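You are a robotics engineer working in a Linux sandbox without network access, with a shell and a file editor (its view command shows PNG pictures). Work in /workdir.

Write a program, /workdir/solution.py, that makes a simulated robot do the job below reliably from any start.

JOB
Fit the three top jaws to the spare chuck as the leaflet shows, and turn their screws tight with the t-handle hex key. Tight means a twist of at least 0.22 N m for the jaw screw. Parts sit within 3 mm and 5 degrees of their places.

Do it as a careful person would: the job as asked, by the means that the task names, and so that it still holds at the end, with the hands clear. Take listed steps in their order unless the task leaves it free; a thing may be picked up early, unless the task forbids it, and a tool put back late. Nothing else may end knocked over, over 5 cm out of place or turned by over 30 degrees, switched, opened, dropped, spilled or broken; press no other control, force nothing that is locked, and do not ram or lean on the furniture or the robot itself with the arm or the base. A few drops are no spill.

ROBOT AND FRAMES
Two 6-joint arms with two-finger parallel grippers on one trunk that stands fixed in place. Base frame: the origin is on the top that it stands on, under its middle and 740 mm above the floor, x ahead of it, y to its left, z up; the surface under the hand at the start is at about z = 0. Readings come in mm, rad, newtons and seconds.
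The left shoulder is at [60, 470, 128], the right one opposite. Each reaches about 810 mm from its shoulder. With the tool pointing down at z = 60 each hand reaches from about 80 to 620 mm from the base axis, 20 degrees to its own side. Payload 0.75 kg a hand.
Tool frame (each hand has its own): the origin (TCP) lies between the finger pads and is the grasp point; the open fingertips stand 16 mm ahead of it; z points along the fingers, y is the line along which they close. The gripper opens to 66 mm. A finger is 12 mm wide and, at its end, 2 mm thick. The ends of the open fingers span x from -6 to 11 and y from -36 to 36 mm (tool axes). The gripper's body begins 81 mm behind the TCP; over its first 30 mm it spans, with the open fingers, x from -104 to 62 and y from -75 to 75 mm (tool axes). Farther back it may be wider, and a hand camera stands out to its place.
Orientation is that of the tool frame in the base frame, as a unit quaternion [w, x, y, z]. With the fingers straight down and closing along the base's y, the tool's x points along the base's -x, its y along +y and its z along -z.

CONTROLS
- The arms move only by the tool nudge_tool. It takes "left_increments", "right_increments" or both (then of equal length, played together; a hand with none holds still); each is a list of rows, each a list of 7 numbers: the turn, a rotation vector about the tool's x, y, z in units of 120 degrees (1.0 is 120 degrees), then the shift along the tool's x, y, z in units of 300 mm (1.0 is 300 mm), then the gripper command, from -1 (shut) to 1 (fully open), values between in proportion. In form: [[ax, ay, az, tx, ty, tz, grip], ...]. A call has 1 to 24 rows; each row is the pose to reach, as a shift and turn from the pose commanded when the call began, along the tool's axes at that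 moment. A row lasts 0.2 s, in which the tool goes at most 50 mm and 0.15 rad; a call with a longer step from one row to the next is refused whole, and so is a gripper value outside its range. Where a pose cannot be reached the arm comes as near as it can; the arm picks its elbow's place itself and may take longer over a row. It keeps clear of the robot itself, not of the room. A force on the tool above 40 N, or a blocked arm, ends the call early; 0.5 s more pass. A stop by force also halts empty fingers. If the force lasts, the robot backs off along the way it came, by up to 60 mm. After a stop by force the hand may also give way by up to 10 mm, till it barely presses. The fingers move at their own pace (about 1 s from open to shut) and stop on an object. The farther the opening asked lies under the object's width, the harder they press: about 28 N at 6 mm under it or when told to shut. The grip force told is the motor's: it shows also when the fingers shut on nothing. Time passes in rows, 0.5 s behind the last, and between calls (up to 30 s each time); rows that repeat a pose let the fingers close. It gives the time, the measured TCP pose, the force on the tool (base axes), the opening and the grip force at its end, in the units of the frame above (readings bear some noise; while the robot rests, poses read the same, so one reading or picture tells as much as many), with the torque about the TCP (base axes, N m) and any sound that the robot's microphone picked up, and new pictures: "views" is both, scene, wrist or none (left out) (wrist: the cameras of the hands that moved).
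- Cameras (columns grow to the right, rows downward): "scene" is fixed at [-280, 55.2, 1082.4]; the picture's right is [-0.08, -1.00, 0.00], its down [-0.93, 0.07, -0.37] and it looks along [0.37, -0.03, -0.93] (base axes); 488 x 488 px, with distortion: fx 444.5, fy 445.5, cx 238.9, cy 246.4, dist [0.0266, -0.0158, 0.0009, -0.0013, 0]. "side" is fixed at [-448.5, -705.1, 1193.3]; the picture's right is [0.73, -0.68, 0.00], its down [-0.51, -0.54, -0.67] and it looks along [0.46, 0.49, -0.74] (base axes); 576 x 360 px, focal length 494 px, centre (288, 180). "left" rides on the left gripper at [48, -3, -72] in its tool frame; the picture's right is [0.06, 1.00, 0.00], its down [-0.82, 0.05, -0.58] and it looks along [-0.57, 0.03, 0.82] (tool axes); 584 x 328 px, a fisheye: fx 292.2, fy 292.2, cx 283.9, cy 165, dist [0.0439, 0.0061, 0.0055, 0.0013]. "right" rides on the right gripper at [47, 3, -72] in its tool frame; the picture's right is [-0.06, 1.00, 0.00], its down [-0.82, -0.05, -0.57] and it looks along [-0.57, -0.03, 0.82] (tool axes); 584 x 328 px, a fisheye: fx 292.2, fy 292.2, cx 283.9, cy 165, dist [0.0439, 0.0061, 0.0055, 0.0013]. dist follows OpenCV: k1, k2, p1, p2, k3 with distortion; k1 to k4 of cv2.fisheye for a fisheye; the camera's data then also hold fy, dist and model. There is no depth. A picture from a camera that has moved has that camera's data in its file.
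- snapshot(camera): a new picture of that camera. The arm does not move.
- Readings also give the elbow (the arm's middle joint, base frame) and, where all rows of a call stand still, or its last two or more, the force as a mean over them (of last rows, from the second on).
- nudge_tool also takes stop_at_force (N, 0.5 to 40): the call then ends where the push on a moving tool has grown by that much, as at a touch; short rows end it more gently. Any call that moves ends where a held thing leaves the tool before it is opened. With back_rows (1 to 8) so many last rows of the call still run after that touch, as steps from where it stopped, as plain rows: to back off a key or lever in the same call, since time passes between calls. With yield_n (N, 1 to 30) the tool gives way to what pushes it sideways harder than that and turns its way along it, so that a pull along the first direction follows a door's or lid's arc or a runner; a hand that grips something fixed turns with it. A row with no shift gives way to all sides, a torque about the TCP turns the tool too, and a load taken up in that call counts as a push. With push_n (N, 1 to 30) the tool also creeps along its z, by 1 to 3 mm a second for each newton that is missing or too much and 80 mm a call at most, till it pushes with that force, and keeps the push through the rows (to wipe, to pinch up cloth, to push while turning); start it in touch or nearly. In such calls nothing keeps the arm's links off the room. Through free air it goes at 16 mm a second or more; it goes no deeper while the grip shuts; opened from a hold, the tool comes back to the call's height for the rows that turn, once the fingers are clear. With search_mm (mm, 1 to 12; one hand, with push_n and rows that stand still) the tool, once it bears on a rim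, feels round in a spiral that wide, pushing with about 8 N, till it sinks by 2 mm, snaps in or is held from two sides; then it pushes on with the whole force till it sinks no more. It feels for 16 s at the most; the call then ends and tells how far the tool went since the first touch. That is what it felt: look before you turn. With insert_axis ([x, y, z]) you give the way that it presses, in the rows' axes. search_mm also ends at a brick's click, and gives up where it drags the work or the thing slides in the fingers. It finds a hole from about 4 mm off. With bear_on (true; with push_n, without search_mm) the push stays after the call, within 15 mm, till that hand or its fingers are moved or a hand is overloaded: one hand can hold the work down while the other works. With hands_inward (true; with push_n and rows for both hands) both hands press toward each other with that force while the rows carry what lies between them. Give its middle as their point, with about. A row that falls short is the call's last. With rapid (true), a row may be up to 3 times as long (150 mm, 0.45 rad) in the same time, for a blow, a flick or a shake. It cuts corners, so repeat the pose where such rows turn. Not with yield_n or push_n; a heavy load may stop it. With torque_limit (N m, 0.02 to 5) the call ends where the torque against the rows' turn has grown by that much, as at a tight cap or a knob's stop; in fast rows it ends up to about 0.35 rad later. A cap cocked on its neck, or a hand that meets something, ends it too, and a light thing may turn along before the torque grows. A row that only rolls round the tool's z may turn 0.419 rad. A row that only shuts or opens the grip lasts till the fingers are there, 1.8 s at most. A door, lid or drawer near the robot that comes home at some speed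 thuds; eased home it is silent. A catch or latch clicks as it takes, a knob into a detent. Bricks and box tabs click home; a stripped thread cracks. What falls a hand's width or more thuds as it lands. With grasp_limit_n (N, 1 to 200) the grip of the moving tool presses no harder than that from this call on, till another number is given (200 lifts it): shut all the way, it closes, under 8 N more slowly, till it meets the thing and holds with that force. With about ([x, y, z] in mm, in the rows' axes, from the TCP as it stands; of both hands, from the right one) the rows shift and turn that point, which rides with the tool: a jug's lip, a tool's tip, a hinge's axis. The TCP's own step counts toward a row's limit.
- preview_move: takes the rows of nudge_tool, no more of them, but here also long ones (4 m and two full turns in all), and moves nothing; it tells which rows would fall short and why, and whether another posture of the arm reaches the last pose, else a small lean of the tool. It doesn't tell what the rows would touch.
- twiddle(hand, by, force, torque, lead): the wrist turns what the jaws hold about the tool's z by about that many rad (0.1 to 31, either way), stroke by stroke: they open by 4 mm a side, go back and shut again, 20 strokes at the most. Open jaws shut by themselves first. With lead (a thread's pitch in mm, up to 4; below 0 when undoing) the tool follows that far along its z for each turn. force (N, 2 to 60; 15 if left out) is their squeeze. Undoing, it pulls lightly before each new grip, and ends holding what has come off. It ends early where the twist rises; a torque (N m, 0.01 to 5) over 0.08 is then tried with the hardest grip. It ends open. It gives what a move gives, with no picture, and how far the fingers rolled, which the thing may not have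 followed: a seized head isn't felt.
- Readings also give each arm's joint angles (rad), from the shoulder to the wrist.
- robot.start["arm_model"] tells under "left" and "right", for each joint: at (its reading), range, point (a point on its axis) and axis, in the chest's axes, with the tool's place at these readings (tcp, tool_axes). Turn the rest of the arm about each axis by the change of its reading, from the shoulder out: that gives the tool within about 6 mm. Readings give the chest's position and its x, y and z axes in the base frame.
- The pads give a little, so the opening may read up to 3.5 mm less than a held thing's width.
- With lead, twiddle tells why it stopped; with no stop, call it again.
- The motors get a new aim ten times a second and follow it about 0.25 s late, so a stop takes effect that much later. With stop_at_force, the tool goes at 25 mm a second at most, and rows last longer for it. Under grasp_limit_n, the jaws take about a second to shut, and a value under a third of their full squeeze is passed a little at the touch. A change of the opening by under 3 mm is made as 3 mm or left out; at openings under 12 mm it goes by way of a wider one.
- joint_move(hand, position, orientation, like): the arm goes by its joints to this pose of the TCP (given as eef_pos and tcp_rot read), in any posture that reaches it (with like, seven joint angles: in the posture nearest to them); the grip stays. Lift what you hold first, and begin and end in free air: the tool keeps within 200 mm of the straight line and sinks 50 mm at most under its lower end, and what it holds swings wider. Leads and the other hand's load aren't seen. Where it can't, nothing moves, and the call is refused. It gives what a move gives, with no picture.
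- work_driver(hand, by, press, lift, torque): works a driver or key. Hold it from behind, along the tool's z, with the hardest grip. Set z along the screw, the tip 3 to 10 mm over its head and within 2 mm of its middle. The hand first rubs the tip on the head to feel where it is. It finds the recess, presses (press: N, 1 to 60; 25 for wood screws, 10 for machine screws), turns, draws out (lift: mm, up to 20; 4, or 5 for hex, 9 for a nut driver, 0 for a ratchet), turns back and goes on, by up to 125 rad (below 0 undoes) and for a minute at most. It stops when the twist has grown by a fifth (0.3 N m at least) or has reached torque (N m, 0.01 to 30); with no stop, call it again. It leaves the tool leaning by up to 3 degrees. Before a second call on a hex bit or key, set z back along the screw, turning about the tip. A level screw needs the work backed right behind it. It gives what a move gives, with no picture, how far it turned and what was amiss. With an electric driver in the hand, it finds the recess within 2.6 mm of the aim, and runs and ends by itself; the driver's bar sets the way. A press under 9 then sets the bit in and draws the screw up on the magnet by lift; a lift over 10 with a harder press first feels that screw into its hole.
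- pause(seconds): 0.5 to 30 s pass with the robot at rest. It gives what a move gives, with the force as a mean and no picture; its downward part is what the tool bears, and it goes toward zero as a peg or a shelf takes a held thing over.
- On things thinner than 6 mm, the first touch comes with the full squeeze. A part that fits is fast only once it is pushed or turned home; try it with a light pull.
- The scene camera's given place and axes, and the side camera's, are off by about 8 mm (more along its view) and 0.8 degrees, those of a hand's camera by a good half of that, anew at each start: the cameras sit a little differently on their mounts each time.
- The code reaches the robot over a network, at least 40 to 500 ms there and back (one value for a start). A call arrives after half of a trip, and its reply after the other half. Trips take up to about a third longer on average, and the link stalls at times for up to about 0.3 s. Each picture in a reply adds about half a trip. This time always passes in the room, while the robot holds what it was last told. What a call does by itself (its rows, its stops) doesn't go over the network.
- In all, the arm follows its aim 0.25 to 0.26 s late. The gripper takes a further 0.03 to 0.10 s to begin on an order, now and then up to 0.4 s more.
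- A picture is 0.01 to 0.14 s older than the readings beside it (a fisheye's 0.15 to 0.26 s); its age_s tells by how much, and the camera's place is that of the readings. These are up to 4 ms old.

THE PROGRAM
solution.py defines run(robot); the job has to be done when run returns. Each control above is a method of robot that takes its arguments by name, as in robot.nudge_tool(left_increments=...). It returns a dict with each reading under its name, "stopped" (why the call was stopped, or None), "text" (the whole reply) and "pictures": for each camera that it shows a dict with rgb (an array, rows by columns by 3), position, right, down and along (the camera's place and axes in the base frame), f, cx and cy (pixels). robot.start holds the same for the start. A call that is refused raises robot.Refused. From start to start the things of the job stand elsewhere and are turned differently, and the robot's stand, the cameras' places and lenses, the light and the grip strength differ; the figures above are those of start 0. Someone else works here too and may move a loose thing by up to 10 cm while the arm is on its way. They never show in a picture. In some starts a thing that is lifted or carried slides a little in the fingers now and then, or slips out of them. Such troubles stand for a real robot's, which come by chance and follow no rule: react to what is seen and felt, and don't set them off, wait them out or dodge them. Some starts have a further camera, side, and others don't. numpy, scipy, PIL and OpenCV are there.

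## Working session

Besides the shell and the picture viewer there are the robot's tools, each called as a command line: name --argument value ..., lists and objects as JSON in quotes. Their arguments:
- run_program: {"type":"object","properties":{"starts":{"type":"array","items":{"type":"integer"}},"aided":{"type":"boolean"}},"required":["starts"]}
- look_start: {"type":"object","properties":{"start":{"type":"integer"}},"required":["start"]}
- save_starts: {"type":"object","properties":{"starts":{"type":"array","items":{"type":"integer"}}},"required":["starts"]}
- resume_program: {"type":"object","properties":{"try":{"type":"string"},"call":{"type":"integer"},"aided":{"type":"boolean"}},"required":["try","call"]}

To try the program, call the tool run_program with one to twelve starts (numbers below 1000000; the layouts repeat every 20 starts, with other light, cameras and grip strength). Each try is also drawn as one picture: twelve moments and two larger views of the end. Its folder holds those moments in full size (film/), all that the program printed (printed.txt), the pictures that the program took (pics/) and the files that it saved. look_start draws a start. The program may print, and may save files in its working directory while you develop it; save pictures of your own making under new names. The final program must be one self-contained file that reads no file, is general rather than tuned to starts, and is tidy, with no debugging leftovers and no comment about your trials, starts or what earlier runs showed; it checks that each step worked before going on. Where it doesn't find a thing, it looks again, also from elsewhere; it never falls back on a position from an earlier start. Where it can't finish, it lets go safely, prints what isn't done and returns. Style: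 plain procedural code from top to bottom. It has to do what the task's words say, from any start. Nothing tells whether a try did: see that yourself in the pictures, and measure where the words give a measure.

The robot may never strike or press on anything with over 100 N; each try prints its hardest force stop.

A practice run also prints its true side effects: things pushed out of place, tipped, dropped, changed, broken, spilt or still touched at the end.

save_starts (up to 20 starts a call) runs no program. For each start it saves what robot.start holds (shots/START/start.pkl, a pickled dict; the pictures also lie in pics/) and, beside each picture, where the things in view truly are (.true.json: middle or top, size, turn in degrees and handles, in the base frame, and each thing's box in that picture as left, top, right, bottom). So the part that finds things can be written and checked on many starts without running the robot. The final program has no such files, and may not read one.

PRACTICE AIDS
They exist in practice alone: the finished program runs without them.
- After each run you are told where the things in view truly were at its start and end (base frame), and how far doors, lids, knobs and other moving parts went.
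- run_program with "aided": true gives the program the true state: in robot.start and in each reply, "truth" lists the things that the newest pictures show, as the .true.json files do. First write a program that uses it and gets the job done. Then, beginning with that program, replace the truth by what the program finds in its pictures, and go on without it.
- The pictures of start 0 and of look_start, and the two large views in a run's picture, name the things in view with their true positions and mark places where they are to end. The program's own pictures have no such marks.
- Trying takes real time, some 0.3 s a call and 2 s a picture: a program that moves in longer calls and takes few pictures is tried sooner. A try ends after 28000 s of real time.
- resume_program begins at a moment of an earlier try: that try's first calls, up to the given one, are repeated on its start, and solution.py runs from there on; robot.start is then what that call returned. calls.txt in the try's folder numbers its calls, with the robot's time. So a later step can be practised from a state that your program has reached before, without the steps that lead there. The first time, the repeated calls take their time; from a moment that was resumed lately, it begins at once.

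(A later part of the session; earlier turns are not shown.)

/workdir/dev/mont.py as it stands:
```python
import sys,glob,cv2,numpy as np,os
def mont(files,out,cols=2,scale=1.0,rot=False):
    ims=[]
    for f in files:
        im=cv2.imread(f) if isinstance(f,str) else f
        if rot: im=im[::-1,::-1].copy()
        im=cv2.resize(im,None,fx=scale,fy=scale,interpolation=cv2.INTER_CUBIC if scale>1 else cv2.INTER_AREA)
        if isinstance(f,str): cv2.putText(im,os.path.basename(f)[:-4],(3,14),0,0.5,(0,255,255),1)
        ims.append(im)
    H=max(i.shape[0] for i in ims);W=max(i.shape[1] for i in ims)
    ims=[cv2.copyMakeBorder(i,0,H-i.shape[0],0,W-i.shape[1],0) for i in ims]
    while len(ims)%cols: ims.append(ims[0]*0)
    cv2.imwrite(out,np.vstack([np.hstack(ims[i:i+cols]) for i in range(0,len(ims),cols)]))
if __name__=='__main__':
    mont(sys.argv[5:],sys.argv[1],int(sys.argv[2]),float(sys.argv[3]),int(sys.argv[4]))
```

```bash
cd /workdir && cat src/9_key*
```

```text
# ------------------------------------------------------------------ the key
# It is held deep, with the fingertips on its shaft and its handle wedged between the fingers. The handle then
# fills the picture of the hand's own camera, so the free hand watches the tip.

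KEY_GRIP = shift(z=53) @ down()
STROKE_START, STROKE = -160, 307
HEAD_TIGHT, SOCKET_DEPTH, HOLDER_DEPTH = 27.7, 5.2, 31


def see_key(robot, hand, key, mm):
    """The pose of the standing key, whose tip is known to about so many mm. None if it does not show there."""
    turns = [turn("z", a) for a in range(-8, 9, 4)]
    T, share, _ = locate(look(robot, hand), KEY, key, (2, 2, 8, mm, mm, mm), 25, turns)
    dp("key", round(share, 2), P(T))
    return T if share > 0.5 else None


def take_key(robot, world, hand):
    """Takes the standing key from above and draws it out."""
    key, arm = world["key"][0], ARMS[hand]
    flip = min((turn("z", 0), turn("z", 180)), key=lambda F: abs(joints(hand, key @ F @ KEY_GRIP)[5]))
    for _ in range(3):
        arm["opening"] = 48
        if not travel(robot, world, hand, within_reach(hand, level(key) @ flip @ shift(22, 0, 79) @ KEY_GRIP)):
            break
        for x, z in ((18, 62), (0, 24)):
            T = see_key(robot, hand, key, 1.3)
            if T is None:
                break
            key = T
            glide(robot, hand, within_reach(hand, key @ flip @ shift(x, 0, z) @ KEY_GRIP), step=6)
        else:
            glide(robot, hand, key @ flip @ KEY_GRIP, step=4)
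            settle(robot, hand, key @ flip @ KEY_GRIP, 0.8)
            if grasp(robot, hand, "key", key, 10):
                dp("key held", arm["width"], P(inv(arm["load"])))
                world["key"] = []
                if world["home"] is None:
                    world["home"] = key
                lifted = key @ shift(z=48 if key[2, 3] < 50 else 18)
                glide(robot, hand, within_reach(hand, lifted @ inv(arm["load"])), step=3)
                return
            dp("key not held", arm["width"])
            set_fingers(robot, hand, 48)
    if key[2, 3] > 50:
        raise Failed(f"the {hand} hand could not take the key over")
    world["key"] = []
    raise Lost(hand)


def key_at(hand, slot, height, wrist):
    """The upright tool's pose with the key's tip so high over a screw's axis and the last joint at this angle."""
    tip, tool = hole_of(slot) @ shift(z=height), down() @ shift(*-ARMS[hand]["load"][:3, 3])
    heading = 0
    for _ in range(2):
        heading += joints(hand, tip @ turn("z", heading) @ tool)[5] - wrist
    return tip @ turn("z", heading) @ tool


def key_room(hand, slot):
    """How well the hand reaches a screw with the key: the bend left in its elbow."""
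    return bend(hand, hole_of(slot["pose"]) @ shift(z=38) @ KEY_GRIP)


def bring_key(robot, world, hand, slot):
    """Takes the key over a screw and the free hand beside it. Gives an arc of poses from which that hand can watch."""
    watcher = OTHER[hand]
    rest(robot, world, watcher)
    if not travel(robot, world, hand, within_reach(hand, key_at(hand, slot, 42, STROKE_START + 180))):
        raise Failed("the key could not be brought to a screw")
    ARMS[watcher]["opening"] = 66
    for first, last in ((60, 120), (45, 105), (75, 135), (70, 110), (35, 85), (90, 140), (60, 90)):
        arc = [hole_of(slot) @ turn("z", heading) @ shift(215, 0, 165) @ down(42) @ shift(-47, 0, 72)
               for heading in np.linspace(first, last, 11) * (1 if watcher == "left" else -1)]
        if room(arc, 66, furniture(world)) > 5 and route(robot, world, watcher, arc[0], arc[2::2]):
            travel(robot, world, watcher, arc[0])
            dp("arc", first, last)
            return arc
    raise Failed("the free hand cannot get a view of the key")


def see_tip(robot, hand, slot):
    """Looks at the key and the screw with the free hand. Gives None if the key does not show.

    Else it gives two directions across the line of sight, and how far along them the key's tip lies from where it is
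    taken to be, and the screw's head (None if hidden) from 30 mm up the hole's axis.
    """
    view = behind(look(robot, OTHER[hand]), [(finger_shape(ARMS[hand]["width"]), pose(hand))])
    seen, share, _ = locate(behind(view, [(KEY, load(hand))]), JAWED_CHUCK, slot, (1, 1, 2, 6, 6, 4), 20)
    if share < 0.5:
        return None
    hole = hole_of(seen)
    guess = hole @ inv(hole_of(slot)) @ load(hand)
    key, share, _ = locate(behind(view, [(JAWED_CHUCK, seen)]), KEY_AND_TIP, guess, (2, 6, 2, 9, 5, 5), 20,
                           [shift(z=91) @ turn("y", a) @ shift(z=-91) for a in range(-12, 13, 2)])
    dp("   tip", round(share, 2), P(seen), (key - guess)[:3, 3])
    if share < 0.5:
        return None
    head, share, _ = locate(behind(view, [(JAWED_CHUCK, shift(z=-2) @ seen), (KEY, key)]), SCREW_HEAD, hole,
                            (0.5, 0.5, 0.5, 2, 2, 2), 4)
    sight = key[:3, 3] - view["camera"][:3, 3]
    sideways = np.cross(sight, [0, 0, 1])
    across = unit(np.array([sideways, np.cross(sideways, sight)]))
    return across, across @ (key - guess)[:3, 3], across @ apply(head - hole, (0, 0, 30)) if share > 0.5 else None


def solve(equations):
    """The least-squares solution of (matrix, values) pairs, and the most that it leaves over in any but the first."""
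    A, b = (np.concatenate(part) for part in zip(*equations))
    x = np.linalg.lstsq(A, b, rcond=None)[0]
    return x, np.abs(A @ x - b)[len(x):].max(initial=0)


def change_view(robot, watcher, arc):
    """Takes the watching hand to the other end of its arc."""
    follow(robot, watcher, [joints(watcher, T) for T in arc])
    arc.reverse()


def sight_key(robot, hand, slot, arc):
    """Turns the key back to the start of a stroke, and sees it on the way from both ends of the arc.

    Corrects its place in the hand, where it may have slid or swung about its handle. Gives the slot's pose as it counts
    for that hand and the place of the screw's head from there. Gives None if the pictures do not agree.
    """
    arm, trust = ARMS[hand], np.diag([1, 0.5])
    tips = [(np.diag([0.12, 0.15, 0.08, 0.15, 0.15, 0.25]), np.zeros(6))]
    heads = [(np.diag([0.2, 0.2, 0.05]), np.zeros(3))]
    for degrees in (180, 90, 0, None):
        if degrees is None:
            change_view(robot, OTHER[hand], arc)
        else:
            roll(robot, hand, STROKE_START + degrees - arm["q"][5])
        found = see_tip(robot, hand, slot)
        if found is None:
            return None
        across, tip, head = found
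        tips.append((trust @ across @ np.hstack([pose(hand)[:3, :3], -np.eye(3)]), trust @ tip))
        if head is not None:
            heads.append((across, head))
    (x, left_over), head = solve(tips), solve(heads)[0] + (0, 0, 30)
    if np.linalg.norm(x[3:]) > 6:
        return None
    tip = arm["load"][:3, 3] + x[:3]
    arm["load"] = shift(*tip) @ turn("y", np.degrees(tip[0] / 91)) @ turn("z", yaw_of(arm["load"])) @ down()
    dp("sighted", x, "rest", round(left_over, 2), "head", head, len(heads) - 1, "load", arm["load"][:3, 3])
    return (shift(*x[3:]) @ slot, head) if left_over < 0.65 and len(heads) > 1 else None


def find_tip(robot, hand, slot, arc):
    """Sights the key, from other heights too, till the pictures agree. Gives what sight_key gives."""
    for height in (40, 44, 50, 42, 47, 54, 39, 45):
        found = sight_key(robot, hand, slot, arc)
        if found:
            return found
        glide(robot, hand, within_reach(hand, key_at(hand, slot, height, STROKE_START)))
    return None


def tip_over(hand, slot):
    return (inv(hole_of(slot)) @ load(hand))[:3, 3]


def twist(reply, hand):
    return reply[hand + "_wrist_torque"][2]


def set_key_on(robot, hand, slot, head):
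    """Brings the key's tip down on the middle of a screw's head."""
    aim = shift(*head[:2]) @ slot
    for _ in range(3):
        settle(robot, hand, key_at(hand, aim, head[2] + 3.5, STROKE_START), 0.8, ARMS[hand]["load"][:3, 3], 4)
        dp("over", P(inv(hole_of(aim)) @ load(hand)))
        glide(robot, hand, key_at(hand, aim, head[2] - 1.5, STROKE_START), step=1.5, free=False)
        dp("down", P(inv(hole_of(aim)) @ load(hand)), round(head[2], 1))
        if np.hypot(*tip_over(hand, aim)[:2]) < 1.5:
            return


def stroke(robot, hand, slot, head):
    """Turns the key through one stroke under a light push. Gives whether it sank into the head and the twist rose."""
    sunk = False
    for quarter, step in enumerate((5, 7, 7, 7)):
        coming = pose(hand) @ turn("z", STROKE / 4) @ ARMS[hand]["load"]
        off = apply(inv(hole_of(slot)), pose(hand)[:3, 3] if sunk else coming[:3, 3] - head)
        reply = roll(robot, hand, STROKE / 4, step, (*-0.5 * off[:2], 0), torque_limit=0.2, push_n=2)
        tip = tip_over(hand, slot)
        dp("   ", off[:2], tip, reply[hand + "_contact_force"], twist(reply, hand), ARMS[hand]["width"], round(180 - lean_of(pose(hand)), 1))
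        depth = head[2] - tip[2]
        sunk = 2 < depth < 14 and np.hypot(*tip[:2]) < 6
        if reply["stopped"] or twist(reply, hand) > 0.2:
            return sunk, True
        if not sunk and (quarter > 1 or depth > 2):
            break
    return sunk, False


def pull_tight(robot, hand):
    """Turns on in small steps to about twice the twist that is asked, then lets off. Gives the twist reached."""
    twists = []
    while len(twists) < 14 and sum(t > 0.46 for t in twists) < 2 and ARMS[hand]["q"][5] < 172:
        twists.append(twist(roll(robot, hand, 2), hand))
    dp("twists", twists, ARMS[hand]["width"])
    for _ in range(12):
        if twist(roll(robot, hand, -1.5), hand) < 0.05:
            break
    return min(sorted(twists)[-2:], default=0)


def tip_height(robot, hand, slot, arc):
    """How high the key's tip stands on the screw's axis, seen from both ends of the arc. Infinite if it is off it."""
    first = see_tip(robot, hand, slot)
    change_view(robot, OTHER[hand], arc)
    second = see_tip(robot, hand, slot)
    if first is None or second is None:
        return np.inf
    tip = tip_over(hand, slot) + solve([first[:2], second[:2]])[0]
    dp("socket", tip)
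    return tip[2] if np.hypot(*tip[:2]) < 4.5 and tip[2] > 17 else np.inf


def in_socket(hand, slot, height=HEAD_TIGHT - SOCKET_DEPTH):
    """The pose of the held key if it stands upright in the screw's head."""
    return hole_of(slot) @ shift(z=height) @ turn("z", yaw_of(load(hand)))


def reseat_key(robot, world, hand, key):
    """Takes a new hold of the key, which stands in a screw's head with this pose."""
    tool = shift(*key[:3, 3]) @ turn("z", yaw_of(pose(hand))) @ KEY_GRIP
    set_fingers(robot, hand, 26)
    renew_aim(robot, hand)
    settle(robot, hand, tool, 0.8)
    if not grasp(robot, hand, "key", key, 10):
        leave_key(robot, world, hand, key)
        raise Lost(hand)
    dp("reseated", ARMS[hand]["width"], P(inv(ARMS[hand]["load"])))


def draw_key(robot, hand, slot):
    if not ARMS[hand]["sure"]:
        renew_aim(robot, hand)
    glide(robot, hand, shift(z=39 - tip_over(hand, slot)[2]) @ pose(hand), step=3)


def tighten(robot, world, hand, slot):
    """Runs a screw down with the held key and turns it tight. The key stays in its head. Gives the slot's pose.

    A key that has slid in the fingers is taken anew: in the screw's head, or in its holder if it has slid far.
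    """
    arm, seen = ARMS[hand], slot["pose"]
    arc = bring_key(robot, world, hand, seen)
    for _ in range(25):
        found = find_tip(robot, hand, seen, arc)
        if found is None:
            raise Failed("the key's tip does not show")
        seen, head = found
        askew, length = np.hypot(*arm["load"][:2, 3]), arm["load"][2, 3]
        if hand == "right" and (askew > 5 or length < 42):
            put_key_back(robot, world)
            take_key(robot, world, hand)
            arc = bring_key(robot, world, hand, seen)
            continue
        slid = askew > 2 or length < 49.5
        set_key_on(robot, hand, seen, head)
        sunk, resists = stroke(robot, hand, seen, head)
        if resists and pull_tight(robot, hand) > 0.33 and head[2] < HEAD_TIGHT + 2:
            slot["tight"] = True
            send(robot, hand, [arm["aim"]] * 10, push_n=3)
            dp("seated", tip_over(hand, seen))
            if slid:
                reseat_key(robot, world, hand, in_socket(hand, seen))
            return seen
        if sunk and slid:
            height = tip_height(robot, hand, seen, arc)
            if height < head[2] - 3.5:
                reseat_key(robot, world, hand, in_socket(hand, seen, height))
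        draw_key(robot, hand, seen)
    raise Failed("a screw did not get tight")


def leave_key(robot, world, hand, key):
    """Lets go of the key, which stands with this pose, sees that it stays there and takes the hand away."""
    set_fingers(robot, hand, 30)
    set_fingers(robot, hand, 56)
    glide(robot, hand, within_reach(hand, shift(z=key[2, 3] + 131 - pose(hand)[2, 3]) @ pose(hand)), step=5)
    glide(robot, hand, within_reach(hand, pose(hand) @ shift(20)))
    if see_key(robot, hand, key, 3) is None:
        raise Lost(hand)
    world["key"] = [key]
    rest(robot, world, hand)


def put_key_back(robot, world):
    """Sights the key over the chuck and stands it in its holder. Where it is held up, it sights it anew."""
    hand, arm, home = "right", ARMS["right"], level(world["home"])
    slot = min(world["slots"], key=lambda slot: apart(hole_of(slot["pose"]), home))["pose"]
    for x, y in [(0, 0), (0, 0), *ring(1.5, 0, 6)[:, :2]]:
        arc = bring_key(robot, world, hand, slot)
        for _ in range(2):
            slot, _ = find_tip(robot, hand, slot, arc) or (slot, None)
        rest(robot, world, "left")
        for place in (home, home @ turn("z", 180)):
            if travel(robot, world, hand, place @ shift(z=HOLDER_DEPTH + 19) @ inv(arm["load"])):
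                break
        else:
            break
        settle(robot, hand, place @ shift(x, y, HOLDER_DEPTH + 11) @ inv(arm["load"]), 0.8, arm["load"][:3, 3], 4)
        for height in (HOLDER_DEPTH - 7, max(1, HOLDER_DEPTH + 18 - arm["load"][2, 3])):
            glide(robot, hand, place @ shift(x, y, height) @ inv(arm["load"]), step=2, free=False)
            dp("home", round(height), P(inv(place) @ load(hand)))
            if (inv(place) @ load(hand))[2, 3] > height + 4:
                break
        else:
            leave_key(robot, world, hand, place)
            return
        glide(robot, hand, place @ shift(z=HOLDER_DEPTH + 19) @ inv(arm["load"]), step=3)
    raise Failed("the key could not be put back")


def work_key(robot, world):
    """The right hand fetches the key and tightens what it reaches. For the rest it stands the key in a screw's head."""
    loose = [slot for slot in world["slots"] if not slot["tight"]]
    near = [slot for slot in loose if key_room("right", slot) > 40]
    far = [slot for slot in loose if key_room("right", slot) <= 40]
    both = max(world["slots"], key=lambda slot: min(key_room("left", slot), key_room("right", slot)))
    turns = [("right", near)]
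    if far:
        turns = [(hand, [slot for slot in slots if slot is not both] + [both])
                 for hand, slots in (("right", near), ("left", far))]
    for hand, slots in turns:
        take_key(robot, world, hand)
        for slot in slots:
            seen = tighten(robot, world, hand, slot)
            checkpoint(f"tight{DEV['n']}", world)
            if far and slot is both:
                rest(robot, world, OTHER[hand])
                leave_key(robot, world, hand, in_socket(hand, seen))
            else:
                draw_key(robot, hand, seen)
    if far:
        take_key(robot, world, "right")
    put_key_back(robot, world)


def tighten_all(robot, world):
    """Does the work with the key. If the key is lost, it is looked for and the work is taken up again."""
    for _ in range(3):
        try:
            survey(robot, world, "right", {"key": 1})
            if world["key"]:
                work_key(robot, world)
                return
        except Lost as loss:
            dp("SLIPPED", P(pose(loss.args[0])))
            world["lost"].append(pose(loss.args[0])[:2, 3])
            rest(robot, world, "left")
    raise Failed("the key stands nowhere that it can be taken from")


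# ------------------------------------------------------------------ the job

def let_go(robot, world):
    """Sets down whatever is still held and takes both hands clear."""
    for hand, arm in ARMS.items():
        try:
            if arm["held"] == "key":
                put_key_back(robot, world)
            elif arm["held"]:
                put_down(robot, world, hand)
            rest(robot, world, hand)
        except (Failed, robot.Refused) as trouble:
            print(f"The {hand} hand could not be cleared: {trouble}.")
        except Lost:
            print(f"What the {hand} hand held is not in its place.")


def run(robot):
    world = {"leaflet": find_leaflet(robot.start["pictures"]["scene"]), "slots": [], "stands": [], "lost": [],
             "home": None, "nut": [], "jaw": [], "screw": [], "key": []}
    start_arms(robot)
    try:
        clear_leaflet(robot)
        for hand in ARMS:
            calibrate_mount(robot, hand)
        world["chuck"] = calibrate_arms(robot)
        dp("chuck", P(world["chuck"]), ARMS["left"]["offset"], ARMS["right"]["offset"])
        for T in sorted([world["chuck"] @ turn("z", a) for a in (0, 120, 240)], key=lambda T: T[0, 0] + 0.3 * T[1, 0]):
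            world["slots"].append({"pose": T, "nut": False, "jaw": False, "screw": False, "tight": False})
        checkpoint("cal", world)
        for kind in STEPS:
            for slot in world["slots"]:
                fit_part(robot, world, slot, kind)
                checkpoint(f"{kind}{sum(s[kind] for s in world['slots']) - 1}", world)
        tighten_all(robot, world)
        print("All three jaws are fitted and tight, and the key is back in its holder.")
    except (Failed, robot.Refused) as trouble:
        print(f"Stopped: {trouble}.")
        dp(traceback.format_exc())
        for step, words in (("nut", "T-nuts not in their slots"), ("jaw", "jaws not set"),
                            ("screw", "screws not put in"), ("tight", "screws not tight")):
            print(f"{words}: {3 - sum(slot[step] for slot in world['slots'])}")
        if world["slots"]:
            let_go(robot, world)
```

```bash
cd /workdir && cat src/5_survey*
```

```text
# ------------------------------------------------------------------ finding things

REST = {"left": shift(200, 300, 230) @ turn("z", 120) @ down(),
        "right": shift(200, -330, 230) @ turn("z", -120) @ down()}
ON_TABLE = (0.6, 0.6, 180, 40, 40, 3)
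STANDS = {"screw": box(-18, 18, -24, 24, 0, RACK_HEIGHT - 4), "key": box(-20, 20, -20, 20, 0, 34)}
CORES = {"nut": [(x, y, z) for x in (-12, -8, 8, 12) for y in (-3, 3) for z in (3, 9, 15)],
         "jaw": [(x, y, z) for x in (-20, -8, 4, 26) for y in (-10, 0, 10) for z in (6, 22)],
         "screw": [(0, 0, z) for z in range(3, 29, 2)], "key": [(x, 0, 91) for x in range(-35, 36, 5)]}


def hover(x, y, z, heading, tilt=0):
    return shift(x, y, z) @ turn("z", heading) @ down(tilt)


def clear_leaflet(robot):
    """Takes both hands up and back from where they start, then to their own sides."""
    for hand, side in (("right", -1), ("left", 1)):
        T = pose(hand)
        glide(robot, hand, shift(-20, 30 * side, max(0, 290 - T[2, 3])) @ T, step=20)
        glide(robot, hand, shift(min(0, 220 - pose(hand)[0, 3]), 40 * side, 0) @ pose(hand), step=30)
        swing(robot, hand, REST[hand])
        renew_aim(robot, hand)


def fit_fingers(views, told, start):
    """Lays the fingers' outline on a view of them half open and on one wide open. Gives the lesser share and the pose."""
    outlines = [shape([], [finger_shape(view["width"])["edges"]]) for view in views]
    T, shares = slide(views[1], outlines[1], [start], 32)[0], []
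    for k in (1, 0, 1, 0):
        T, share, _ = fit(views[k], outlines[k], T, told, (0.3, 0.3, 0.3, 6, 6, 6))
        shares.append(share)
    return min(shares[2:]), T


def calibrate_mount(robot, hand):
    """Finds how the camera sits on the hand from the outline of the fingers."""
    for attempt in range(4):
        views = []
        for opening in (26, 66):
            set_fingers(robot, hand, opening)
            views.append(look(robot, hand))
        view = views[-1]
        axes = Rotation.from_matrix(np.column_stack([view["right"], view["down"], view["along"]])).as_matrix()
        told = inv(frame(axes, view["position"])) @ forward(hand, view["q"])
        share, T = max((fit_fingers(views, told, shift(z=z) @ told) for z in range(-22, 27, 2)), key=lambda f: f[0])
        dp("mount", round(share, 2), (T - told)[:3, 3])
        if share > 0.85 - 0.03 * attempt:
            ARMS[hand]["mount"] = inv(T)
            return
        swing(robot, hand, REST[hand] @ shift(-15 * attempt, 0, 20) @ turn("z", 25 * (attempt + 1)))
    raise Failed(f"the {hand} camera does not show its fingers")


def search_chuck(view):
    for centre in find_rings(view, CHUCK_HEIGHT - 8, 81, 3, cell=4):
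        T, share, H = locate(view, CHUCK, shift(*centre[:2], CHUCK_HEIGHT), (5, 5, 180, 50, 50, 15), 20,
                             [turn("z", a) @ shift(z=z) for a in range(-60, 60, 5) for z in (-8, 8)])
        T, share, H = locate(view, CHUCK, T, (5, 5, 10, 20, 20, 15))
        if share > 0.6:
            return T, H
    return None


def calibrate_arms(robot):
    """Looks at the chuck from several sides with each hand. Gives its pose and sets the joints' offsets."""
    sightings = []
    for hand, side in (("left", 1), ("right", -1)):
        for x, y in ((170, 40), (170, 140), (220, 40), (120, 100), (170, -20)):
            swing(robot, hand, hover(x, y * side, 225, 180 - 25 * side, -5))
            view = look(robot, hand)
            found = search_chuck(view)
            if found:
                break
        else:
            raise Failed("the chuck was not found")
        chuck = found[0]
        sightings.append((hand, view["q"], inv(view["tool"]) @ chuck, found[1]))
        for heading, tilt, back in ((90, 0, 0), (90, 30, -30), (10, 10, 0)):
            T = shift(*chuck[:2, 3], 175) @ turn("z", heading * side) @ shift(-back) @ down(tilt)
            while not reachable(hand, T):
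                T = shift(y=10 * side) @ T
            swing(robot, hand, T)
            view = look(robot, hand)
            T, share, H = locate(view, CHUCK, chuck, (3, 3, 5, 20, 20, 15), 40,
                                 [turn("z", a) @ shift(z=z) for a in (-3, 0, 3) for z in (-6, 0, 6)])
            if share > 0.6:
                sightings.append((hand, view["q"], inv(view["tool"]) @ T, H))
        swing(robot, hand, shift(z=50) @ pose(hand))
        swing(robot, hand, REST[hand])

    def unpack(x):
        return shift(x[0], x[1], CHUCK_HEIGHT) @ turn("z", x[2]), {"left": x[3:9], "right": x[9:]}

    def misfit(x):
        chuck, offsets = unpack(x)
        out = [x[3:] / np.tile([1.0, 0.7, 0.8, 2.0, 2.0, 1.5], 2)]
        for hand, q, seen, H in sightings:
            T = forward(hand, q + offsets[hand]) @ seen
            T = T @ turn("z", 120 * np.round((x[2] - yaw_of(T)) / 120))
            noise = np.linalg.inv(H) + np.diag([0.003] * 3 + [0.6] * 3) ** 2
            out.append(np.linalg.solve(np.linalg.cholesky(noise), log(inv(T) @ chuck)))
        return np.concatenate(out)

    chuck, offsets = unpack(least_squares(misfit, np.r_[chuck[:2, 3], yaw_of(chuck), np.zeros(12)], loss="soft_l1").x)
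    for hand, offset in offsets.items():
        ARMS[hand]["offset"] = offset
    return chuck


def find_leaflet(picture):
    """The leaflet's pose in the scene picture: where its front is much whiter than what lies round it."""
    white = cv2.GaussianBlur(picture["rgb"].min(2).astype(np.float32), (0, 0), 1.5)
    camera = inv(frame(np.column_stack([picture["right"], picture["down"], picture["along"]]), picture["position"]))
    places = np.array([(x, y, 0) for x in range(300, 580, 4) for y in range(-220, 221, 5)])
    found = []
    for yaw in range(-30, 31, 2):
        shades = []
        for out in (-8, 8):
            corners = [(-96.5 + 0.364 * z, side * (210 + out), z)
                       for side, z in ((-1, 250), (-1, -out), (1, -out), (1, 250))]
            border = np.vstack([line(a, b, 16)[:, :3] for a, b in zip(corners, corners[1:])])
            P = apply(camera, places[:, None] + apply(turn("z", yaw), border))
            shades.append(sample(white, P[..., :2] / P[..., 2:] * picture["f"] + [picture["cx"], picture["cy"]]))
        score = np.clip(shades[0] - shades[1], -40, 40).mean(1)
        found.append((score.max(), shift(*places[score.argmax()]) @ turn("z", yaw)))
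    return max(found, key=lambda item: item[0])[1]


def is_brass(view, T):
    rgb = colours(view, T, [(x, y, z) for x in (-12, -8, 8, 12) for y in (-3, 3) for z in (3, 10, 17)])
    return np.percentile(rgb[:, 2] / rgb[:, 1], 35) < 0.82 and np.median(rgb[:, 1]) > 35


def search_parts(view, kind, chuck):
    """The nuts or jaws that stand on the table in this view, found by their holes. The clearest come first."""
    model, hole, radius, turns = {"nut": (NUT, (0, 0, 18.3), 4.7, 180), "jaw": (JAW, (15.1, 0, 27.8), 9.2, 360)}[kind]
    found = []
    for centre in find_rings(view, hole[2], radius, 12):
        if np.abs(centre[:2] - chuck[:2, 3]).max() < 90 or np.linalg.norm(centre - view["camera"][:3, 3]) > 330:
            continue
        T, share, _ = locate(view, model, shift(*centre[:2]), ON_TABLE, 3,
                             [turn("z", a) @ shift(-hole[0]) for a in range(0, turns, 10)])
        shown = in_sight(view, apply(inv(view["camera"]) @ T, model["edges"][:, :3])).mean()
        if share > 0.62 and shown > 0.6 and (kind == "jaw" or is_brass(view, T)):
            found.append((share, level(T)))
    parts = []
    for _, T in sorted(found, key=lambda item: -item[0]):
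        if all(apart(T, other) > 18 for other in parts):
            parts.append(T)
    return parts


def search_screws(view, chuck):
    """The screws that stand in the rack, found by their heads."""
    screws = []
    for centre in find_rings(view, 36, 8, 8):
        if np.abs(centre[:2] - chuck[:2, 3]).max() < 90 or np.linalg.norm(centre - view["camera"][:3, 3]) > 300:
            continue
        T, share, _ = locate(view, SCREW_HEAD, shift(*centre - [0, 0, 30]), ON_TABLE, 12)
        if share > 0.68 and all(apart(T, other) > 14 for other in screws):
            screws.append(shift(*T[:3, 3]))
    return screws


def search_key(view):
    """The key that stands in its holder, found by its red handle: a list of one pose or none."""
    rgb = view["smooth"]
    red = (rgb[..., 0] > 1.9 * rgb[..., 1:].max(2)) & (rgb[..., 0] > 45)
    count, labels, stats, _ = cv2.connectedComponentsWithStats(red.astype(np.uint8))
    for label in 1 + np.argsort(-stats[1:, cv2.CC_STAT_AREA])[:3]:
        pixels = np.argwhere(labels == label)[:, ::-1]
        eye, sight = view["camera"][:3, 3], rays(view, pixels) @ view["camera"][:3, :3].T
        if len(pixels) < 150 or sight[:, 2].max() > -0.3:
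            continue
        points = eye + sight * (100 - eye[2]) / sight[:, 2:]
        along = np.linalg.eigh(np.cov(points.T))[1][:, -1]
        guess = shift(*points.mean(0)[:2], 6) @ turn("z", np.degrees(np.arctan2(along[1], along[0])))
        T, share, _ = locate(view, KEY, guess, (0.6, 0.6, 10, 20, 20, 3), 40, [turn("z", a) for a in (-6, 0, 6)])
        if share > 0.6 and in_sight(view, apply(inv(view["camera"]) @ T, CORES["key"])).all():
            return [level(T)]
    return []


def coloured_like(rgb, kind):
    """Which pixels have a colour that this kind of thing may have, as against the wooden table's."""
    r, g, b = np.moveaxis(rgb + 1, 2, 0)
    wood = (r > 1.15 * g) & (g > 1.15 * b) & (r > 50)
    table = np.median(rgb[wood], axis=0) if wood.any() else np.array([170, 125, 85])
    redness, blueness, light = r / g * table[1] / table[0], b / g * table[1] / table[2], g / table[1]
    return {"nut": ((redness < 0.94) | (light < 0.55)) & (blueness < 1.08),
            "jaw": (blueness > 1.2) & (redness > 0.6) & (light > 0.55),
            "screw": light < 0.55}[kind]


def floors_under(world, point, kind):
    """The heights of what a thing may lie on at this place."""
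    off = point[:2] - world["chuck"][:2, 3]
    if np.linalg.norm(off) < 80:
        return [FACE_HEIGHT]
    if np.abs(off).max() < 95:
        return [PLATE_HEIGHT]
    return [0, RACK_HEIGHT] if kind == "screw" and gap(np.array([[*point[:2], 5]]), world["stands"]) < 0 else [0]


def search_fallen(view, world, kind):
    """The clearest thing of this kind that is not known yet and lies any way up: a list of one pose or none."""
    model, eye, found = MODELS[kind], view["camera"][:3, 3], []
    size = {"nut": 8, "jaw": 16, "screw": 7}[kind]
    mask = coloured_like(view["smooth"], kind).astype(np.float32)
    blobs = cv2.GaussianBlur(mask, (0, 0), 0.8 * size) - cv2.GaussianBlur(mask, (0, 0), 2.4 * size)
    peaks = np.argwhere((blobs == cv2.dilate(blobs, np.ones((3 * size, 3 * size)))) & (blobs > 0.15))
    known = parts_around(world) + ROBOT[:2]
    for v, u in sorted(peaks, key=lambda p: -blobs[p[0], p[1]])[:12]:
        ray = view["camera"][:3, :3] @ rays(view, [(u, v)])[0]
        for floor in (0, PLATE_HEIGHT, RACK_HEIGHT, FACE_HEIGHT):
            point = eye + ray * (floor + size - eye[2]) / min(ray[2], -0.01)
            if (floor not in floors_under(world, point, kind) or np.linalg.norm(point - eye) > 330
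                    or not in_sight(view, apply(inv(view["camera"]), [point]))[0]
                    or hidden(point[None], eye, known, 3)[0]):
                continue
            for rest in RESTS[kind]:
                T, share, _ = locate(view, placed(model, rest), shift(*point[:2], floor), ON_TABLE, 2 * size,
                                     [turn("z", a) for a in range(0, 360, 10)])
                inside = apply(inv(view["camera"]) @ T @ rest, CORES[kind])
                if (abs(T[2, 3] - floor) < 4 and in_sight(view, inside).mean() > 0.75
                        and sample(mask, project(view, inside)).mean() > 0.55):
                    found.append((share - 0.06 * (floor == FACE_HEIGHT), level(T) @ rest))
                    dp("   fallen?", kind, round(share, 2), P(level(T) @ rest))
    return [T for share, T in sorted(found, key=lambda item: -item[0])[:1] if share > 0.64]


def see_loose(view, kind, T, pixels):
    """Measures anew where a loose part lies. Gives its pose, or None if it is not there."""
    base, is_round = shift(*T[:3, 3]), kind == "screw" and abs(T[2, 2]) > 0.9
    model = placed(SCREW_HEAD if is_round else MODELS[kind], inv(base) @ T)
    found, share, _ = locate(view, model, base, ON_TABLE, pixels, [turn("z", a) for a in (-8, 0, 8)])
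    if share < 0.5 or apart(found, base) > 14:
        return None
    return (shift(*found[:3, 3]) if is_round else level(found)) @ inv(base) @ T


def note_parts(view, world):
    """Brings the lists of loose things up to date with what stands upright in this view."""
    if view["hand"] == "left":
        found = {kind: search_parts(view, kind, world["chuck"]) for kind in ("nut", "jaw")}
    else:
        found = {"screw": search_screws(view, world["chuck"]), "key": world["key"] or search_key(view)}
    for kind, seen in found.items():
        if kind in STANDS:
            world["stands"] += [STANDS[kind] @ inv(shift(*T[:2, 3])) for T in seen
                                if gap(np.array([[*T[:2, 3], 10]]), world["stands"]) > -8]
        world[kind] = seen + [T for T in world[kind] if all(apart(T, other) > 14 for other in seen)]


def lookouts(world, hand):
    """Places (x, y, heading) to look from: first round where a thing was lost, then all over the hand's side."""
    y0, side = world["chuck"][1, 3], np.sign(SHOULDER[hand][1])
    near = [(x + dx, y + side * dy, side * heading) for x, y in world["lost"][-1:] for dx, dy, heading in (
        (0, 0, 90), (20, 0, 170), (40, 0, 10), (40, -60, 90), (40, 60, 90), (110, 0, 10))]
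    if hand == "left":
        return near + [(150, 280, 10), (170, 240, 170), (150, 330, 90), (90, 210, 110), (220, 350, 80), (150, 180, 10),
                       (220, 170, 80), (160, 370, 170), (220, 440, 80), (170, 380, 10), (170, 140, 170), (80, 290, 110),
                       (110, 120, 60), (170, y0 + 40, 120), (170, y0 - 40, 120), (20, 200, 120)]
    return near + [(x, y0 + y, heading) for x, y, heading in (
        (60, -240, 190), (150, -240, 190), (110, -270, 270), (150, -330, 190), (150, -170, 200), (220, -250, 270),
        (70, -140, 270), (230, -140, 270), (170, -40, 240), (170, 40, 240), (10, -240, 240), (230, -350, 270))]


def survey(robot, world, hand, wanted):
    """Looks over the table till as many things of each kind are known as wanted."""
    def missing():
        return [kind for kind, count in wanted.items() if len(world[kind]) < count]

    ARMS[hand]["opening"] = 66
    for x, y, heading in lookouts(world, hand):
        if not missing():
            break
        T = hover(x, y, 155 if hand == "left" else 175, heading, -5)
        if room([T], 66, [leaflet_solid(world)] + parts_around(world)) > 5 and travel(robot, world, hand, T):
            view = look(robot, hand)
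            note_parts(view, world)
            for kind in missing():
                if world["lost"] and kind in RESTS:
                    world[kind] += search_fallen(view, world, kind)
    world["lost"] = [REST[hand][:2, 3]] if missing() else []
```

```bash
cd /workdir && cat dev/lg.py dev/show.py dev/hook.py | head -150; tail -60 runs/052_start115/dev.txt | cut -c1-220
```

```text
import pickle,sys,glob,numpy as np
L=pickle.load(open(glob.glob('runs/'+sys.argv[1])[0]+'/log.pkl','rb')); h=sys.argv[2]; a,b=int(sys.argv[3]),int(sys.argv[4])
for n,name,k,r in L:
    if a<=n<=b:
        if 'time' not in r: print(n,name,r['text'][:150] if name!='snapshot' else ''); continue
        rows=k.get(h+'_increments',[])
        extra=[l for l in r['text'].split('\n') if not l.startswith(('time','left_','right_','chest','left joints','right joints'))]
        print(n,name[:5],len(rows),{x:y for x,y in k.items() if 'incr' not in x and x!='seconds'} or '',r['time'],r[h+'_eef_pos'],'F',r[h+'_contact_force'],'w',r[h+'_width'],r[h+'_grip_force'],*extra)
"""python3 dev/show.py run out cols scale [n ...] : views with overlays (rotated upright)"""
import sys,pickle,cv2,numpy as np,glob
sys.path.insert(0,'dev')
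from mont import mont
def overlay(v,s=1,g=.75,best=None,marks=True):
    im=cv2.resize((255*(v['rgb'][:,:,::-1]/255.)**g).astype(np.uint8),None,fx=s,fy=s,interpolation=cv2.INTER_CUBIC)
    for k,(uv,sh,T) in enumerate(v['fits'] if marks else []):
        c=(0,255,0) if sh>.6 else (0,0,255)
        for p in uv: cv2.circle(im,tuple(int(x) for x in np.round(((p+.5)*s-.5)*16)),int(16*max(.6,s*.3)),c,-1,cv2.LINE_AA,4)
    cv2.putText(im,f"{v['n']} {v['hand']} "+' '.join(f'{f[1]:.2f}' for f in v['fits'][-6:]),(3,14),0,.5,(0,255,255),1)
    return im
if __name__=='__main__':
    from load import load_views; V=load_views(sys.argv[1])
    ns=sys.argv[5:]; marks='raw' not in ns; ns=[n for n in ns if n!='raw']
    def sel(n):
        return not ns or any((int(a.split('-')[0])<=n<=int(a.split('-')[-1])) for a in ns)
    mont([overlay(v,float(sys.argv[4]),marks=marks) for v in V if sel(v['n'])],sys.argv[2],int(sys.argv[3]))


# ================= DEV HOOKS
import pickle, time, os, traceback
np.set_printoptions(precision=1, suppress=True, linewidth=200)
DEV = {"n": 0, "log": [], "views": [], "time": 0, "truth": None, "out": open("dev.txt", "w")}
def dp(*a):
    print(f"[{DEV['n']} {DEV['time']:.0f}s]", *a, file=DEV["out"], flush=True)
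def P(T):
    return f"({T[0,3]:.1f},{T[1,3]:.1f},{T[2,3]:.1f} yaw {yaw_of(T):.1f} lean {lean_of(T):.1f})"
class Spy:
    def __init__(self, robot):
        self.r = robot; self.start = robot.start; self.Refused = robot.Refused
        DEV["truth"] = robot.start.get("truth")
    def __getattr__(self, name):
        f = getattr(self.r, name)
        def call(**k):
            r = f(**k)
            DEV["n"] += 1
            DEV["time"] = r.get("time", DEV["time"])
            if r.get("truth"): DEV["truth"] = r["truth"]
            DEV["log"].append((DEV["n"], name, k, {a: b for a, b in r.items() if a != "pictures"}))
            if r.get("stopped"): dp("  STOP", name, r["stopped"][:200])
            return r
        return call
_look = look
def look(robot, hand):
    flush_views(3)
    v = _look(robot, hand); v["n"] = DEV["n"]; v["fits"] = []; v["truth"] = DEV["truth"]; DEV["views"].append(v); return v
VIEWS = open("views.pkl", "wb")
def flush_views(keep):
    while len(DEV["views"]) > keep:
        v = {k: x for k, x in DEV["views"].pop(0).items() if k not in ("smooth", "maps")}
        pickle.dump(v, VIEWS); VIEWS.flush()
_locate = locate
def locate(view, model, *a, **k):
    r = _locate(view, model, *a, **k)
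    if "fits" in view and r[1] > 0.3:
        view["fits"].append((visible_edges(view, model, inv(view["camera"]) @ r[0])[1], r[1], r[0]))
    return r
def checkpoint(name, state):
    pickle.dump((DEV["n"], ARMS, state), open(f"ck_{name}.pkl", "wb")); dp("checkpoint", name)
def restore(robot, path):
    n, arms, state = pickle.load(open(path, "rb"))
    DEV["n"] = n; ARMS.update(arms); note(robot.start)
    if isinstance(state, dict):
        state.setdefault("lost", []); state.setdefault("stands", []); state.setdefault("home", None)
    return state
def finish():
    pickle.dump(DEV["log"], open("log.pkl", "wb"))
    flush_views(0)
main = run
def run(robot):
    t = time.process_time()
    try:
        main(Spy(robot))
    except Exception:
        print(traceback.format_exc()[-130:]); dp(traceback.format_exc())
    finally:
        finish(); print("calls", DEV["n"], "time", round(DEV["time"]), "cpu", round(time.process_time() - t))
def trace(name, show=lambda r: r):
    f = globals()[name]
    def g(*a, **k):
        r = f(*a, **k)
        try: dp(name, show(r))
        except Exception as e: dp(name, "?", e)
        return r
    globals()[name] = g
trace("pick", lambda r: r and [(a["width"], P(inv(a["load"]))) for a in ARMS.values() if a["held"]])
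trace("choose_grip", lambda r: r and (P(r[1]), round(180 - lean_of(r[1] @ r[2])), round(yaw_of(r[1] @ r[2])), r[3]))
_survey = survey
def survey(robot, world, hand, wanted):
    n = DEV["n"]; _survey(robot, world, hand, wanted)
    if DEV["n"] > n: dp("survey", {k: [tuple(int(round(x)) for x in (*T[:3, 3], lean_of(T))) for T in world[k]] for k in wanted})
[1178 1614s]    tip 0.88 (156.3,-1.9,80.7 yaw 58.7 lean 0.4) [ 2.5  0.6 -0.4]
[1181 1619s]    tip 0.94 (156.5,-2.2,80.3 yaw 58.7 lean 0.4) [-0.   3.5 -0.3]
[1184 1624s]    tip 0.91 (154.0,-4.8,77.2 yaw 59.1 lean 0.3) [ 0.9  3.3 -1.4]
[1184 1624s] sighted [-1.9  0.2  0.5 -0.6 -0.6  0. ] rest 0.33 head [ 0.7 -0.2 31.7] 4 load [-1.9 -0.2 52.7]
[1188 1628s] over (-1.2,-0.1,35.1 yaw 87.6 lean 1.1)
[1189 1630s] down (-0.2,-0.1,32.2 yaw 87.3 lean 1.0) 31.7
[1190 1634s]     [ 1.5 -1.9] [ 1.2 -1.1 29.2] [0.0, 2.2, 2.6] 0.03 9.1 0.2
[1191 1637s]     [-0.9 -1.4] [ 0.6 -0.9 26.9] [-0.1, 1.2, 9.7] 0.05 9.1 0.4
[1192 1640s]     [-0.   0.5] [-0.3 -0.3 26.5] [-0.8, 4.6, -2.6] -0.02 9.1 0.5
[1193 1642s]     [1.3 0.3] [-0.3  1.  25.8] [2.3, -1.5, 9.2] 0.02 9.1 0.3
[1198 1650s]    tip 0.9 (154.0,-5.2,77.6 yaw 59.4 lean 0.3) [ 1.1  1.2 -1. ]
[1201 1655s]    tip 0.93 (154.2,-5.1,77.9 yaw 59.5 lean 0.3) [ 0.6  0.2 -0.5]
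[1204 1659s]    tip 0.94 (154.1,-5.3,78.2 yaw 59.5 lean 0.3) [ 1.1 -0.3 -1.1]
[1207 1664s]    tip 0.94 (156.2,-1.9,80.2 yaw 58.8 lean 0.5) [-0.3 -0.2  0.5]
[1207 1664s] sighted [ 0.3 -0.2 -0.3 -0.1  1.  -0. ] rest 0.34 head [ 1.3 -0.4 30.8] 4 load [-1.6 -0.4 52.4]
[1211 1669s] over (0.8,0.3,34.2 yaw 87.3 lean 1.2)
[1212 1670s] down (-0.6,-0.7,29.7 yaw 87.4 lean 0.8) 30.8
[1213 1674s]     [ 0.6 -2.4] [ 1.5 -1.8 26.3] [0.1, 0.2, 3.5] 0.02 9.1 0.2
[1214 1677s]     [-0.  -1.7] [ 0.4 -2.  25.8] [0.8, -1.0, 11.5] 0.03 9.1 0.2
[1215 1680s]     [ 0.2 -0.5] [-0.6 -0.1 25.3] [1.0, 0.3, -0.4] 0.0 9.1 0.4
[1216 1683s]     [1.1 0.3] [ 0.3  0.6 25.2] [0.6, -0.8, 2.6] 0.03 9.1 0.1
[1221 1691s]    tip 0.91 (156.3,-2.0,80.3 yaw 58.7 lean 0.5) [ 0.4  2.  -0.4]
[1224 1695s]    tip 0.82 (156.2,-2.3,80.4 yaw 58.9 lean 0.5) [-1.3  1.5  2.8]
[1227 1700s]    tip 0.94 (156.4,-1.6,80.5 yaw 58.7 lean 0.4) [-0.7  0.3  2.6]
[1230 1705s]    tip 0.95 (154.3,-5.1,77.1 yaw 59.1 lean 0.3) [-0.1  1.   1.7]
[1230 1705s] sighted [ 0.7  0.7 -1.9  0.1 -0.6 -0.2] rest 0.88 head [ 0.9  0.1 30. ] 4 load [-0.9  0.3 50.5]
[1234 1713s]    tip 0.88 (154.1,-5.2,77.7 yaw 59.6 lean 0.4) [ 1.3  2.  -0.7]
[1281 1877s] Traceback (most recent call last):
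  File "solution.py", line 1958, in run
    tighten_all(robot, world)
    ~~~~~~~~~~~^^^^^^^^^^^^^^
  File "solution.py", line 1915, in tighten_all
    work_key(robot, world)
    ~~~~~~~~^^^^^^^^^^^^^^
  File "solution.py", line 1897, in work_key
    seen = tighten(robot, world, hand, slot)
  File "solution.py", line 1819, in tighten
    raise Failed("the key's tip does not show")
<run_path>.Failed: the key's tip does not show

[1293 1894s] arc 60 120
[1296 1896s]    tip 0.4 (156.7,-2.0,77.0 yaw -61.5 lean 0.6) [ 5.7 10.5 -6.1]
[1303 1922s]    tip 0.39 (156.5,-2.0,77.1 yaw -61.4 lean 0.6) [-11.9   8.    0.6]
[1310 1947s]    tip 0.4 (156.5,-1.9,77.0 yaw -61.4 lean 0.6) [10.6  2.9 16.7]
[1317 1973s]    tip 0.38 (156.7,-2.0,76.9 yaw -61.4 lean 0.5) [ -3.6 -22.2  15.2]
[1324 1998s]    tip 0.38 (156.5,-1.7,77.2 yaw -61.6 lean 0.6) [ -4. -21.  19.]
[1331 2023s]    tip 0.43 (156.5,-1.7,77.2 yaw -61.5 lean 0.6) [ -3.3 -21.1  19.1]
[1338 2048s]    tip 0.39 (156.5,-1.8,77.2 yaw -61.6 lean 0.6) [ 9.5  1.  15.3]
[1345 2074s]    tip 0.41 (156.5,-1.8,77.1 yaw -61.6 lean 0.6) [ 4.5  8.7 -3.7]
[1352 2099s]    tip 0.4 (156.6,-1.9,77.2 yaw -61.6 lean 0.6) [12.   3.2 16.1]
[1359 2124s]    tip 0.41 (156.6,-1.9,77.2 yaw -61.6 lean 0.6) [ 5.8  9.5 -2.3]
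[1366 2150s]    tip 0.43 (156.6,-1.9,77.2 yaw -61.6 lean 0.6) [ -2.5 -20.7  18.5]
[1373 2175s]    tip 0.4 (156.6,-1.9,77.2 yaw -61.6 lean 0.6) [ -3.9 -23.4  14.8]
[1380 2201s]    tip 0.39 (156.6,-1.9,77.2 yaw -61.6 lean 0.6) [ -2.9 -20.1  19.1]
[1387 2226s]    tip 0.43 (156.8,-2.3,77.2 yaw -61.4 lean 0.5) [ -2.4 -20.2  19.3]
[1394 2252s]    tip 0.39 (156.8,-2.3,77.2 yaw -61.4 lean 0.6) [10.6  2.5 14.4]
[1401 2277s]    tip 0.46 (156.8,-2.3,77.2 yaw -61.4 lean 0.6) [ 4.5  8.  -3.9]
[1415 2313s] home 24 (1.3,-0.7,24.4 yaw -0.2 lean 0.2)
[1416 2316s] home 1 (0.9,-0.2,1.2 yaw 0.1 lean 0.2)
[1422 2326s] key 0.25 (169.7,-253.2,10.6 yaw 87.9 lean 1.5)
```

```bash
cd /workdir && python3 dev/lg.py 052_start115 left 1217 1282 | cut -c1-230; python3 dev/show.py 052_start115 v/a.png 4 0.7 1221-1281 raw
```

```text
1217 joint 0 {'hand': 'left', 'position': [199.80383676412814, 63.44897088541025, 168.75164212540545], 'orientation': [-0.004385035848197512, 0.9414557820391058, -0.3370785368082279, 0.004454430263235303]} 1683.6 [199.6, 64.0, 157
1218 nudge 6  1685.4 [199.7, 64.1, 169.9] F [0.2, 0.0, -3.4] w 9.1 33.1
1219 nudge 17  1689.4 [200.4, 63.6, 173.2] F [0.9, -2.2, -0.7] w 9.1 32.9
1220 pause 0  1690.6 [200.4, 63.7, 173.5] F [0.8, -1.7, -0.8] w 9.1 32.9
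1221 snapshot 
1222 nudge 12  1694.1 [200.5, 63.7, 174.0] F [0.8, -1.9, -1.6] w 8.6 32.9
1223 pause 0  1695.2 [200.4, 63.7, 174.3] F [1.2, -2.2, -1.8] w 8.6 33.1
1224 snapshot 
1225 nudge 12  1698.7 [200.2, 64.0, 174.1] F [1.0, -6.0, 0.8] w 8.6 33.7
1226 pause 0  1700.1 [200.1, 64.2, 174.1] F [1.4, -5.2, 0.3] w 8.6 33.1
1227 snapshot 
1228 nudge 0  1703.6 [200.3, 64.5, 174.2] F [1.8, -5.0, -0.1] w 8.6 33.0
1229 pause 0  1704.7 [200.2, 64.6, 174.3] F [2.2, -4.7, -0.6] w 8.6 33.1
1230 snapshot 
1231 nudge 2  1706.2 [198.9, 65.5, 170.4] F [-0.1, 1.2, 1.1] w 8.6 32.7
1232 nudge 23  1711.4 [197.9, 64.9, 167.4] F [0.0, -1.8, 0.7] w 8.6 33.4
1233 pause 0  1712.6 [198.0, 65.0, 167.2] F [-0.7, -0.6, 0.8] w 8.6 32.9
1234 snapshot 
1235 nudge 12  1716.0 [197.8, 64.9, 167.1] F [-1.6, 3.1, -1.4] w 8.6 32.9
1236 pause 0  1717.1 [197.8, 64.8, 167.1] F [-0.8, 1.2, -1.4] w 8.6 33.4
1237 snapshot 
1238 nudge 24  1722.8 [198.1, 63.6, 170.6] F [-0.3, 0.8, -3.0] w 8.6 32.9
1239 nudge 16  1726.6 [198.0, 63.8, 176.5] F [1.4, -2.9, -0.3] w 8.6 33.1
1240 nudge 23  1731.9 [198.1, 63.5, 178.0] F [0.8, -2.6, -0.9] w 7.8 32.8
1241 pause 0  1733.0 [198.2, 63.4, 178.3] F [1.0, -2.7, -0.4] w 7.8 33.1
1242 snapshot 
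1243 nudge 24  1738.7 [198.8, 63.5, 182.1] F [-0.8, 0.2, -3.2] w 7.8 33.2
1244 nudge 24  1744.1 [198.8, 63.4, 183.2] F [-0.7, 1.0, 0.6] w 7.8 32.7
1245 nudge 24  1749.5 [198.8, 63.4, 179.7] F [-0.5, 0.9, 0.0] w 7.8 33.3
1246 nudge 7  1751.6 [199.9, 63.6, 179.6] F [-1.3, 4.2, -1.4] w 7.8 33.0
1247 nudge 23  1756.9 [199.6, 63.2, 179.4] F [-0.3, 0.4, -1.5] w 7.8 33.0
1248 pause 0  1758.0 [199.6, 63.2, 179.4] F [0.4, 0.8, -1.4] w 7.8 33.1
1249 snapshot 
1250 nudge 24  1763.9 [199.3, 63.5, 174.3] F [2.0, -5.3, 0.7] w 7.8 32.8
1251 nudge 24  1769.3 [198.5, 63.9, 173.9] F [1.2, -2.0, -0.9] w 7.8 33.1
1252 nudge 24  1774.7 [198.2, 63.2, 173.5] F [1.2, -0.8, 0.0] w 7.8 33.1
1253 nudge 7  1776.8 [198.0, 63.7, 171.0] F [1.9, -3.9, 1.5] w 7.8 32.8
1254 nudge 23  1782.0 [197.3, 63.2, 171.2] F [0.5, -1.2, -1.0] w 7.8 33.0
1255 pause 0  1783.2 [197.3, 63.3, 171.3] F [-0.1, -1.5, -1.3] w 7.8 33.3
1256 snapshot 
1257 nudge 24  1789.0 [196.9, 62.9, 174.8] F [0.6, -3.1, -0.2] w 7.7 32.4
1258 nudge 24  1794.5 [198.2, 63.2, 177.0] F [0.6, -2.1, -0.4] w 7.7 33.0
1259 nudge 24  1799.9 [198.6, 63.9, 179.9] F [0.0, 0.2, -2.2] w 7.7 33.0
1260 nudge 7  1801.9 [198.5, 63.9, 181.2] F [1.7, -2.8, -0.7] w 7.7 32.3
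1261 nudge 23  1807.2 [198.5, 63.8, 182.1] F [-0.1, 0.7, -1.6] w 7.7 32.5
1262 pause 0  1808.3 [198.6, 63.8, 182.4] F [0.5, 0.1, -2.9] w 7.7 33.1
1263 snapshot 
1264 nudge 24  1814.0 [198.8, 64.5, 184.8] F [-2.1, 3.5, -3.5] w 7.7 33.5
1265 nudge 24  1819.5 [198.0, 63.7, 183.8] F [-1.3, 3.9, -1.9] w 7.7 33.0
1266 nudge 24  1824.9 [197.6, 63.8, 183.1] F [-2.2, 3.6, -1.2] w 7.7 32.7
1267 nudge 7  1826.9 [197.9, 63.6, 183.3] F [-1.7, 5.1, -3.1] w 7.7 33.2
1268 nudge 23  1832.2 [198.7, 64.5, 183.8] F [-1.4, 2.2, -1.8] w 7.7 33.2
1269 pause 0  1833.3 [198.9, 64.4, 183.8] F [-1.7, 2.6, -1.1] w 7.7 32.8
1270 snapshot 
1271 nudge 24  1839.0 [198.5, 64.2, 177.1] F [0.3, -2.8, 0.2] w 7.7 32.5
1272 nudge 24  1844.4 [200.0, 64.1, 172.9] F [2.3, -2.4, 1.0] w 7.7 33.3
1273 nudge 24  1849.8 [199.3, 63.7, 169.1] F [1.2, -1.1, 1.5] w 7.7 32.9
1274 nudge 7  1851.9 [198.5, 63.7, 168.9] F [0.0, 2.3, -0.3] w 7.7 32.6
1275 nudge 23  1857.1 [198.1, 63.9, 167.2] F [-1.2, 1.1, 0.0] w 7.7 34.2
1276 pause 0  1858.2 [198.1, 63.9, 167.0] F [-0.6, 1.4, -0.1] w 7.7 33.1
1277 snapshot 
1278 nudge 24  1864.0 [197.7, 63.9, 168.6] F [-0.7, 1.5, -3.6] w 7.7 32.4
1279 nudge 24  1869.4 [199.0, 63.6, 174.6] F [1.5, -4.5, 0.0] w 7.7 33.4
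1280 nudge 24  1874.9 [199.4, 64.9, 176.0] F [1.1, -0.6, -1.2] w 7.7 32.9
1281 nudge 7  1876.9 [199.5, 64.6, 178.3] F [0.7, 0.9, -2.3] w 7.7 33.0
1282 preview_move every row is in reach
```

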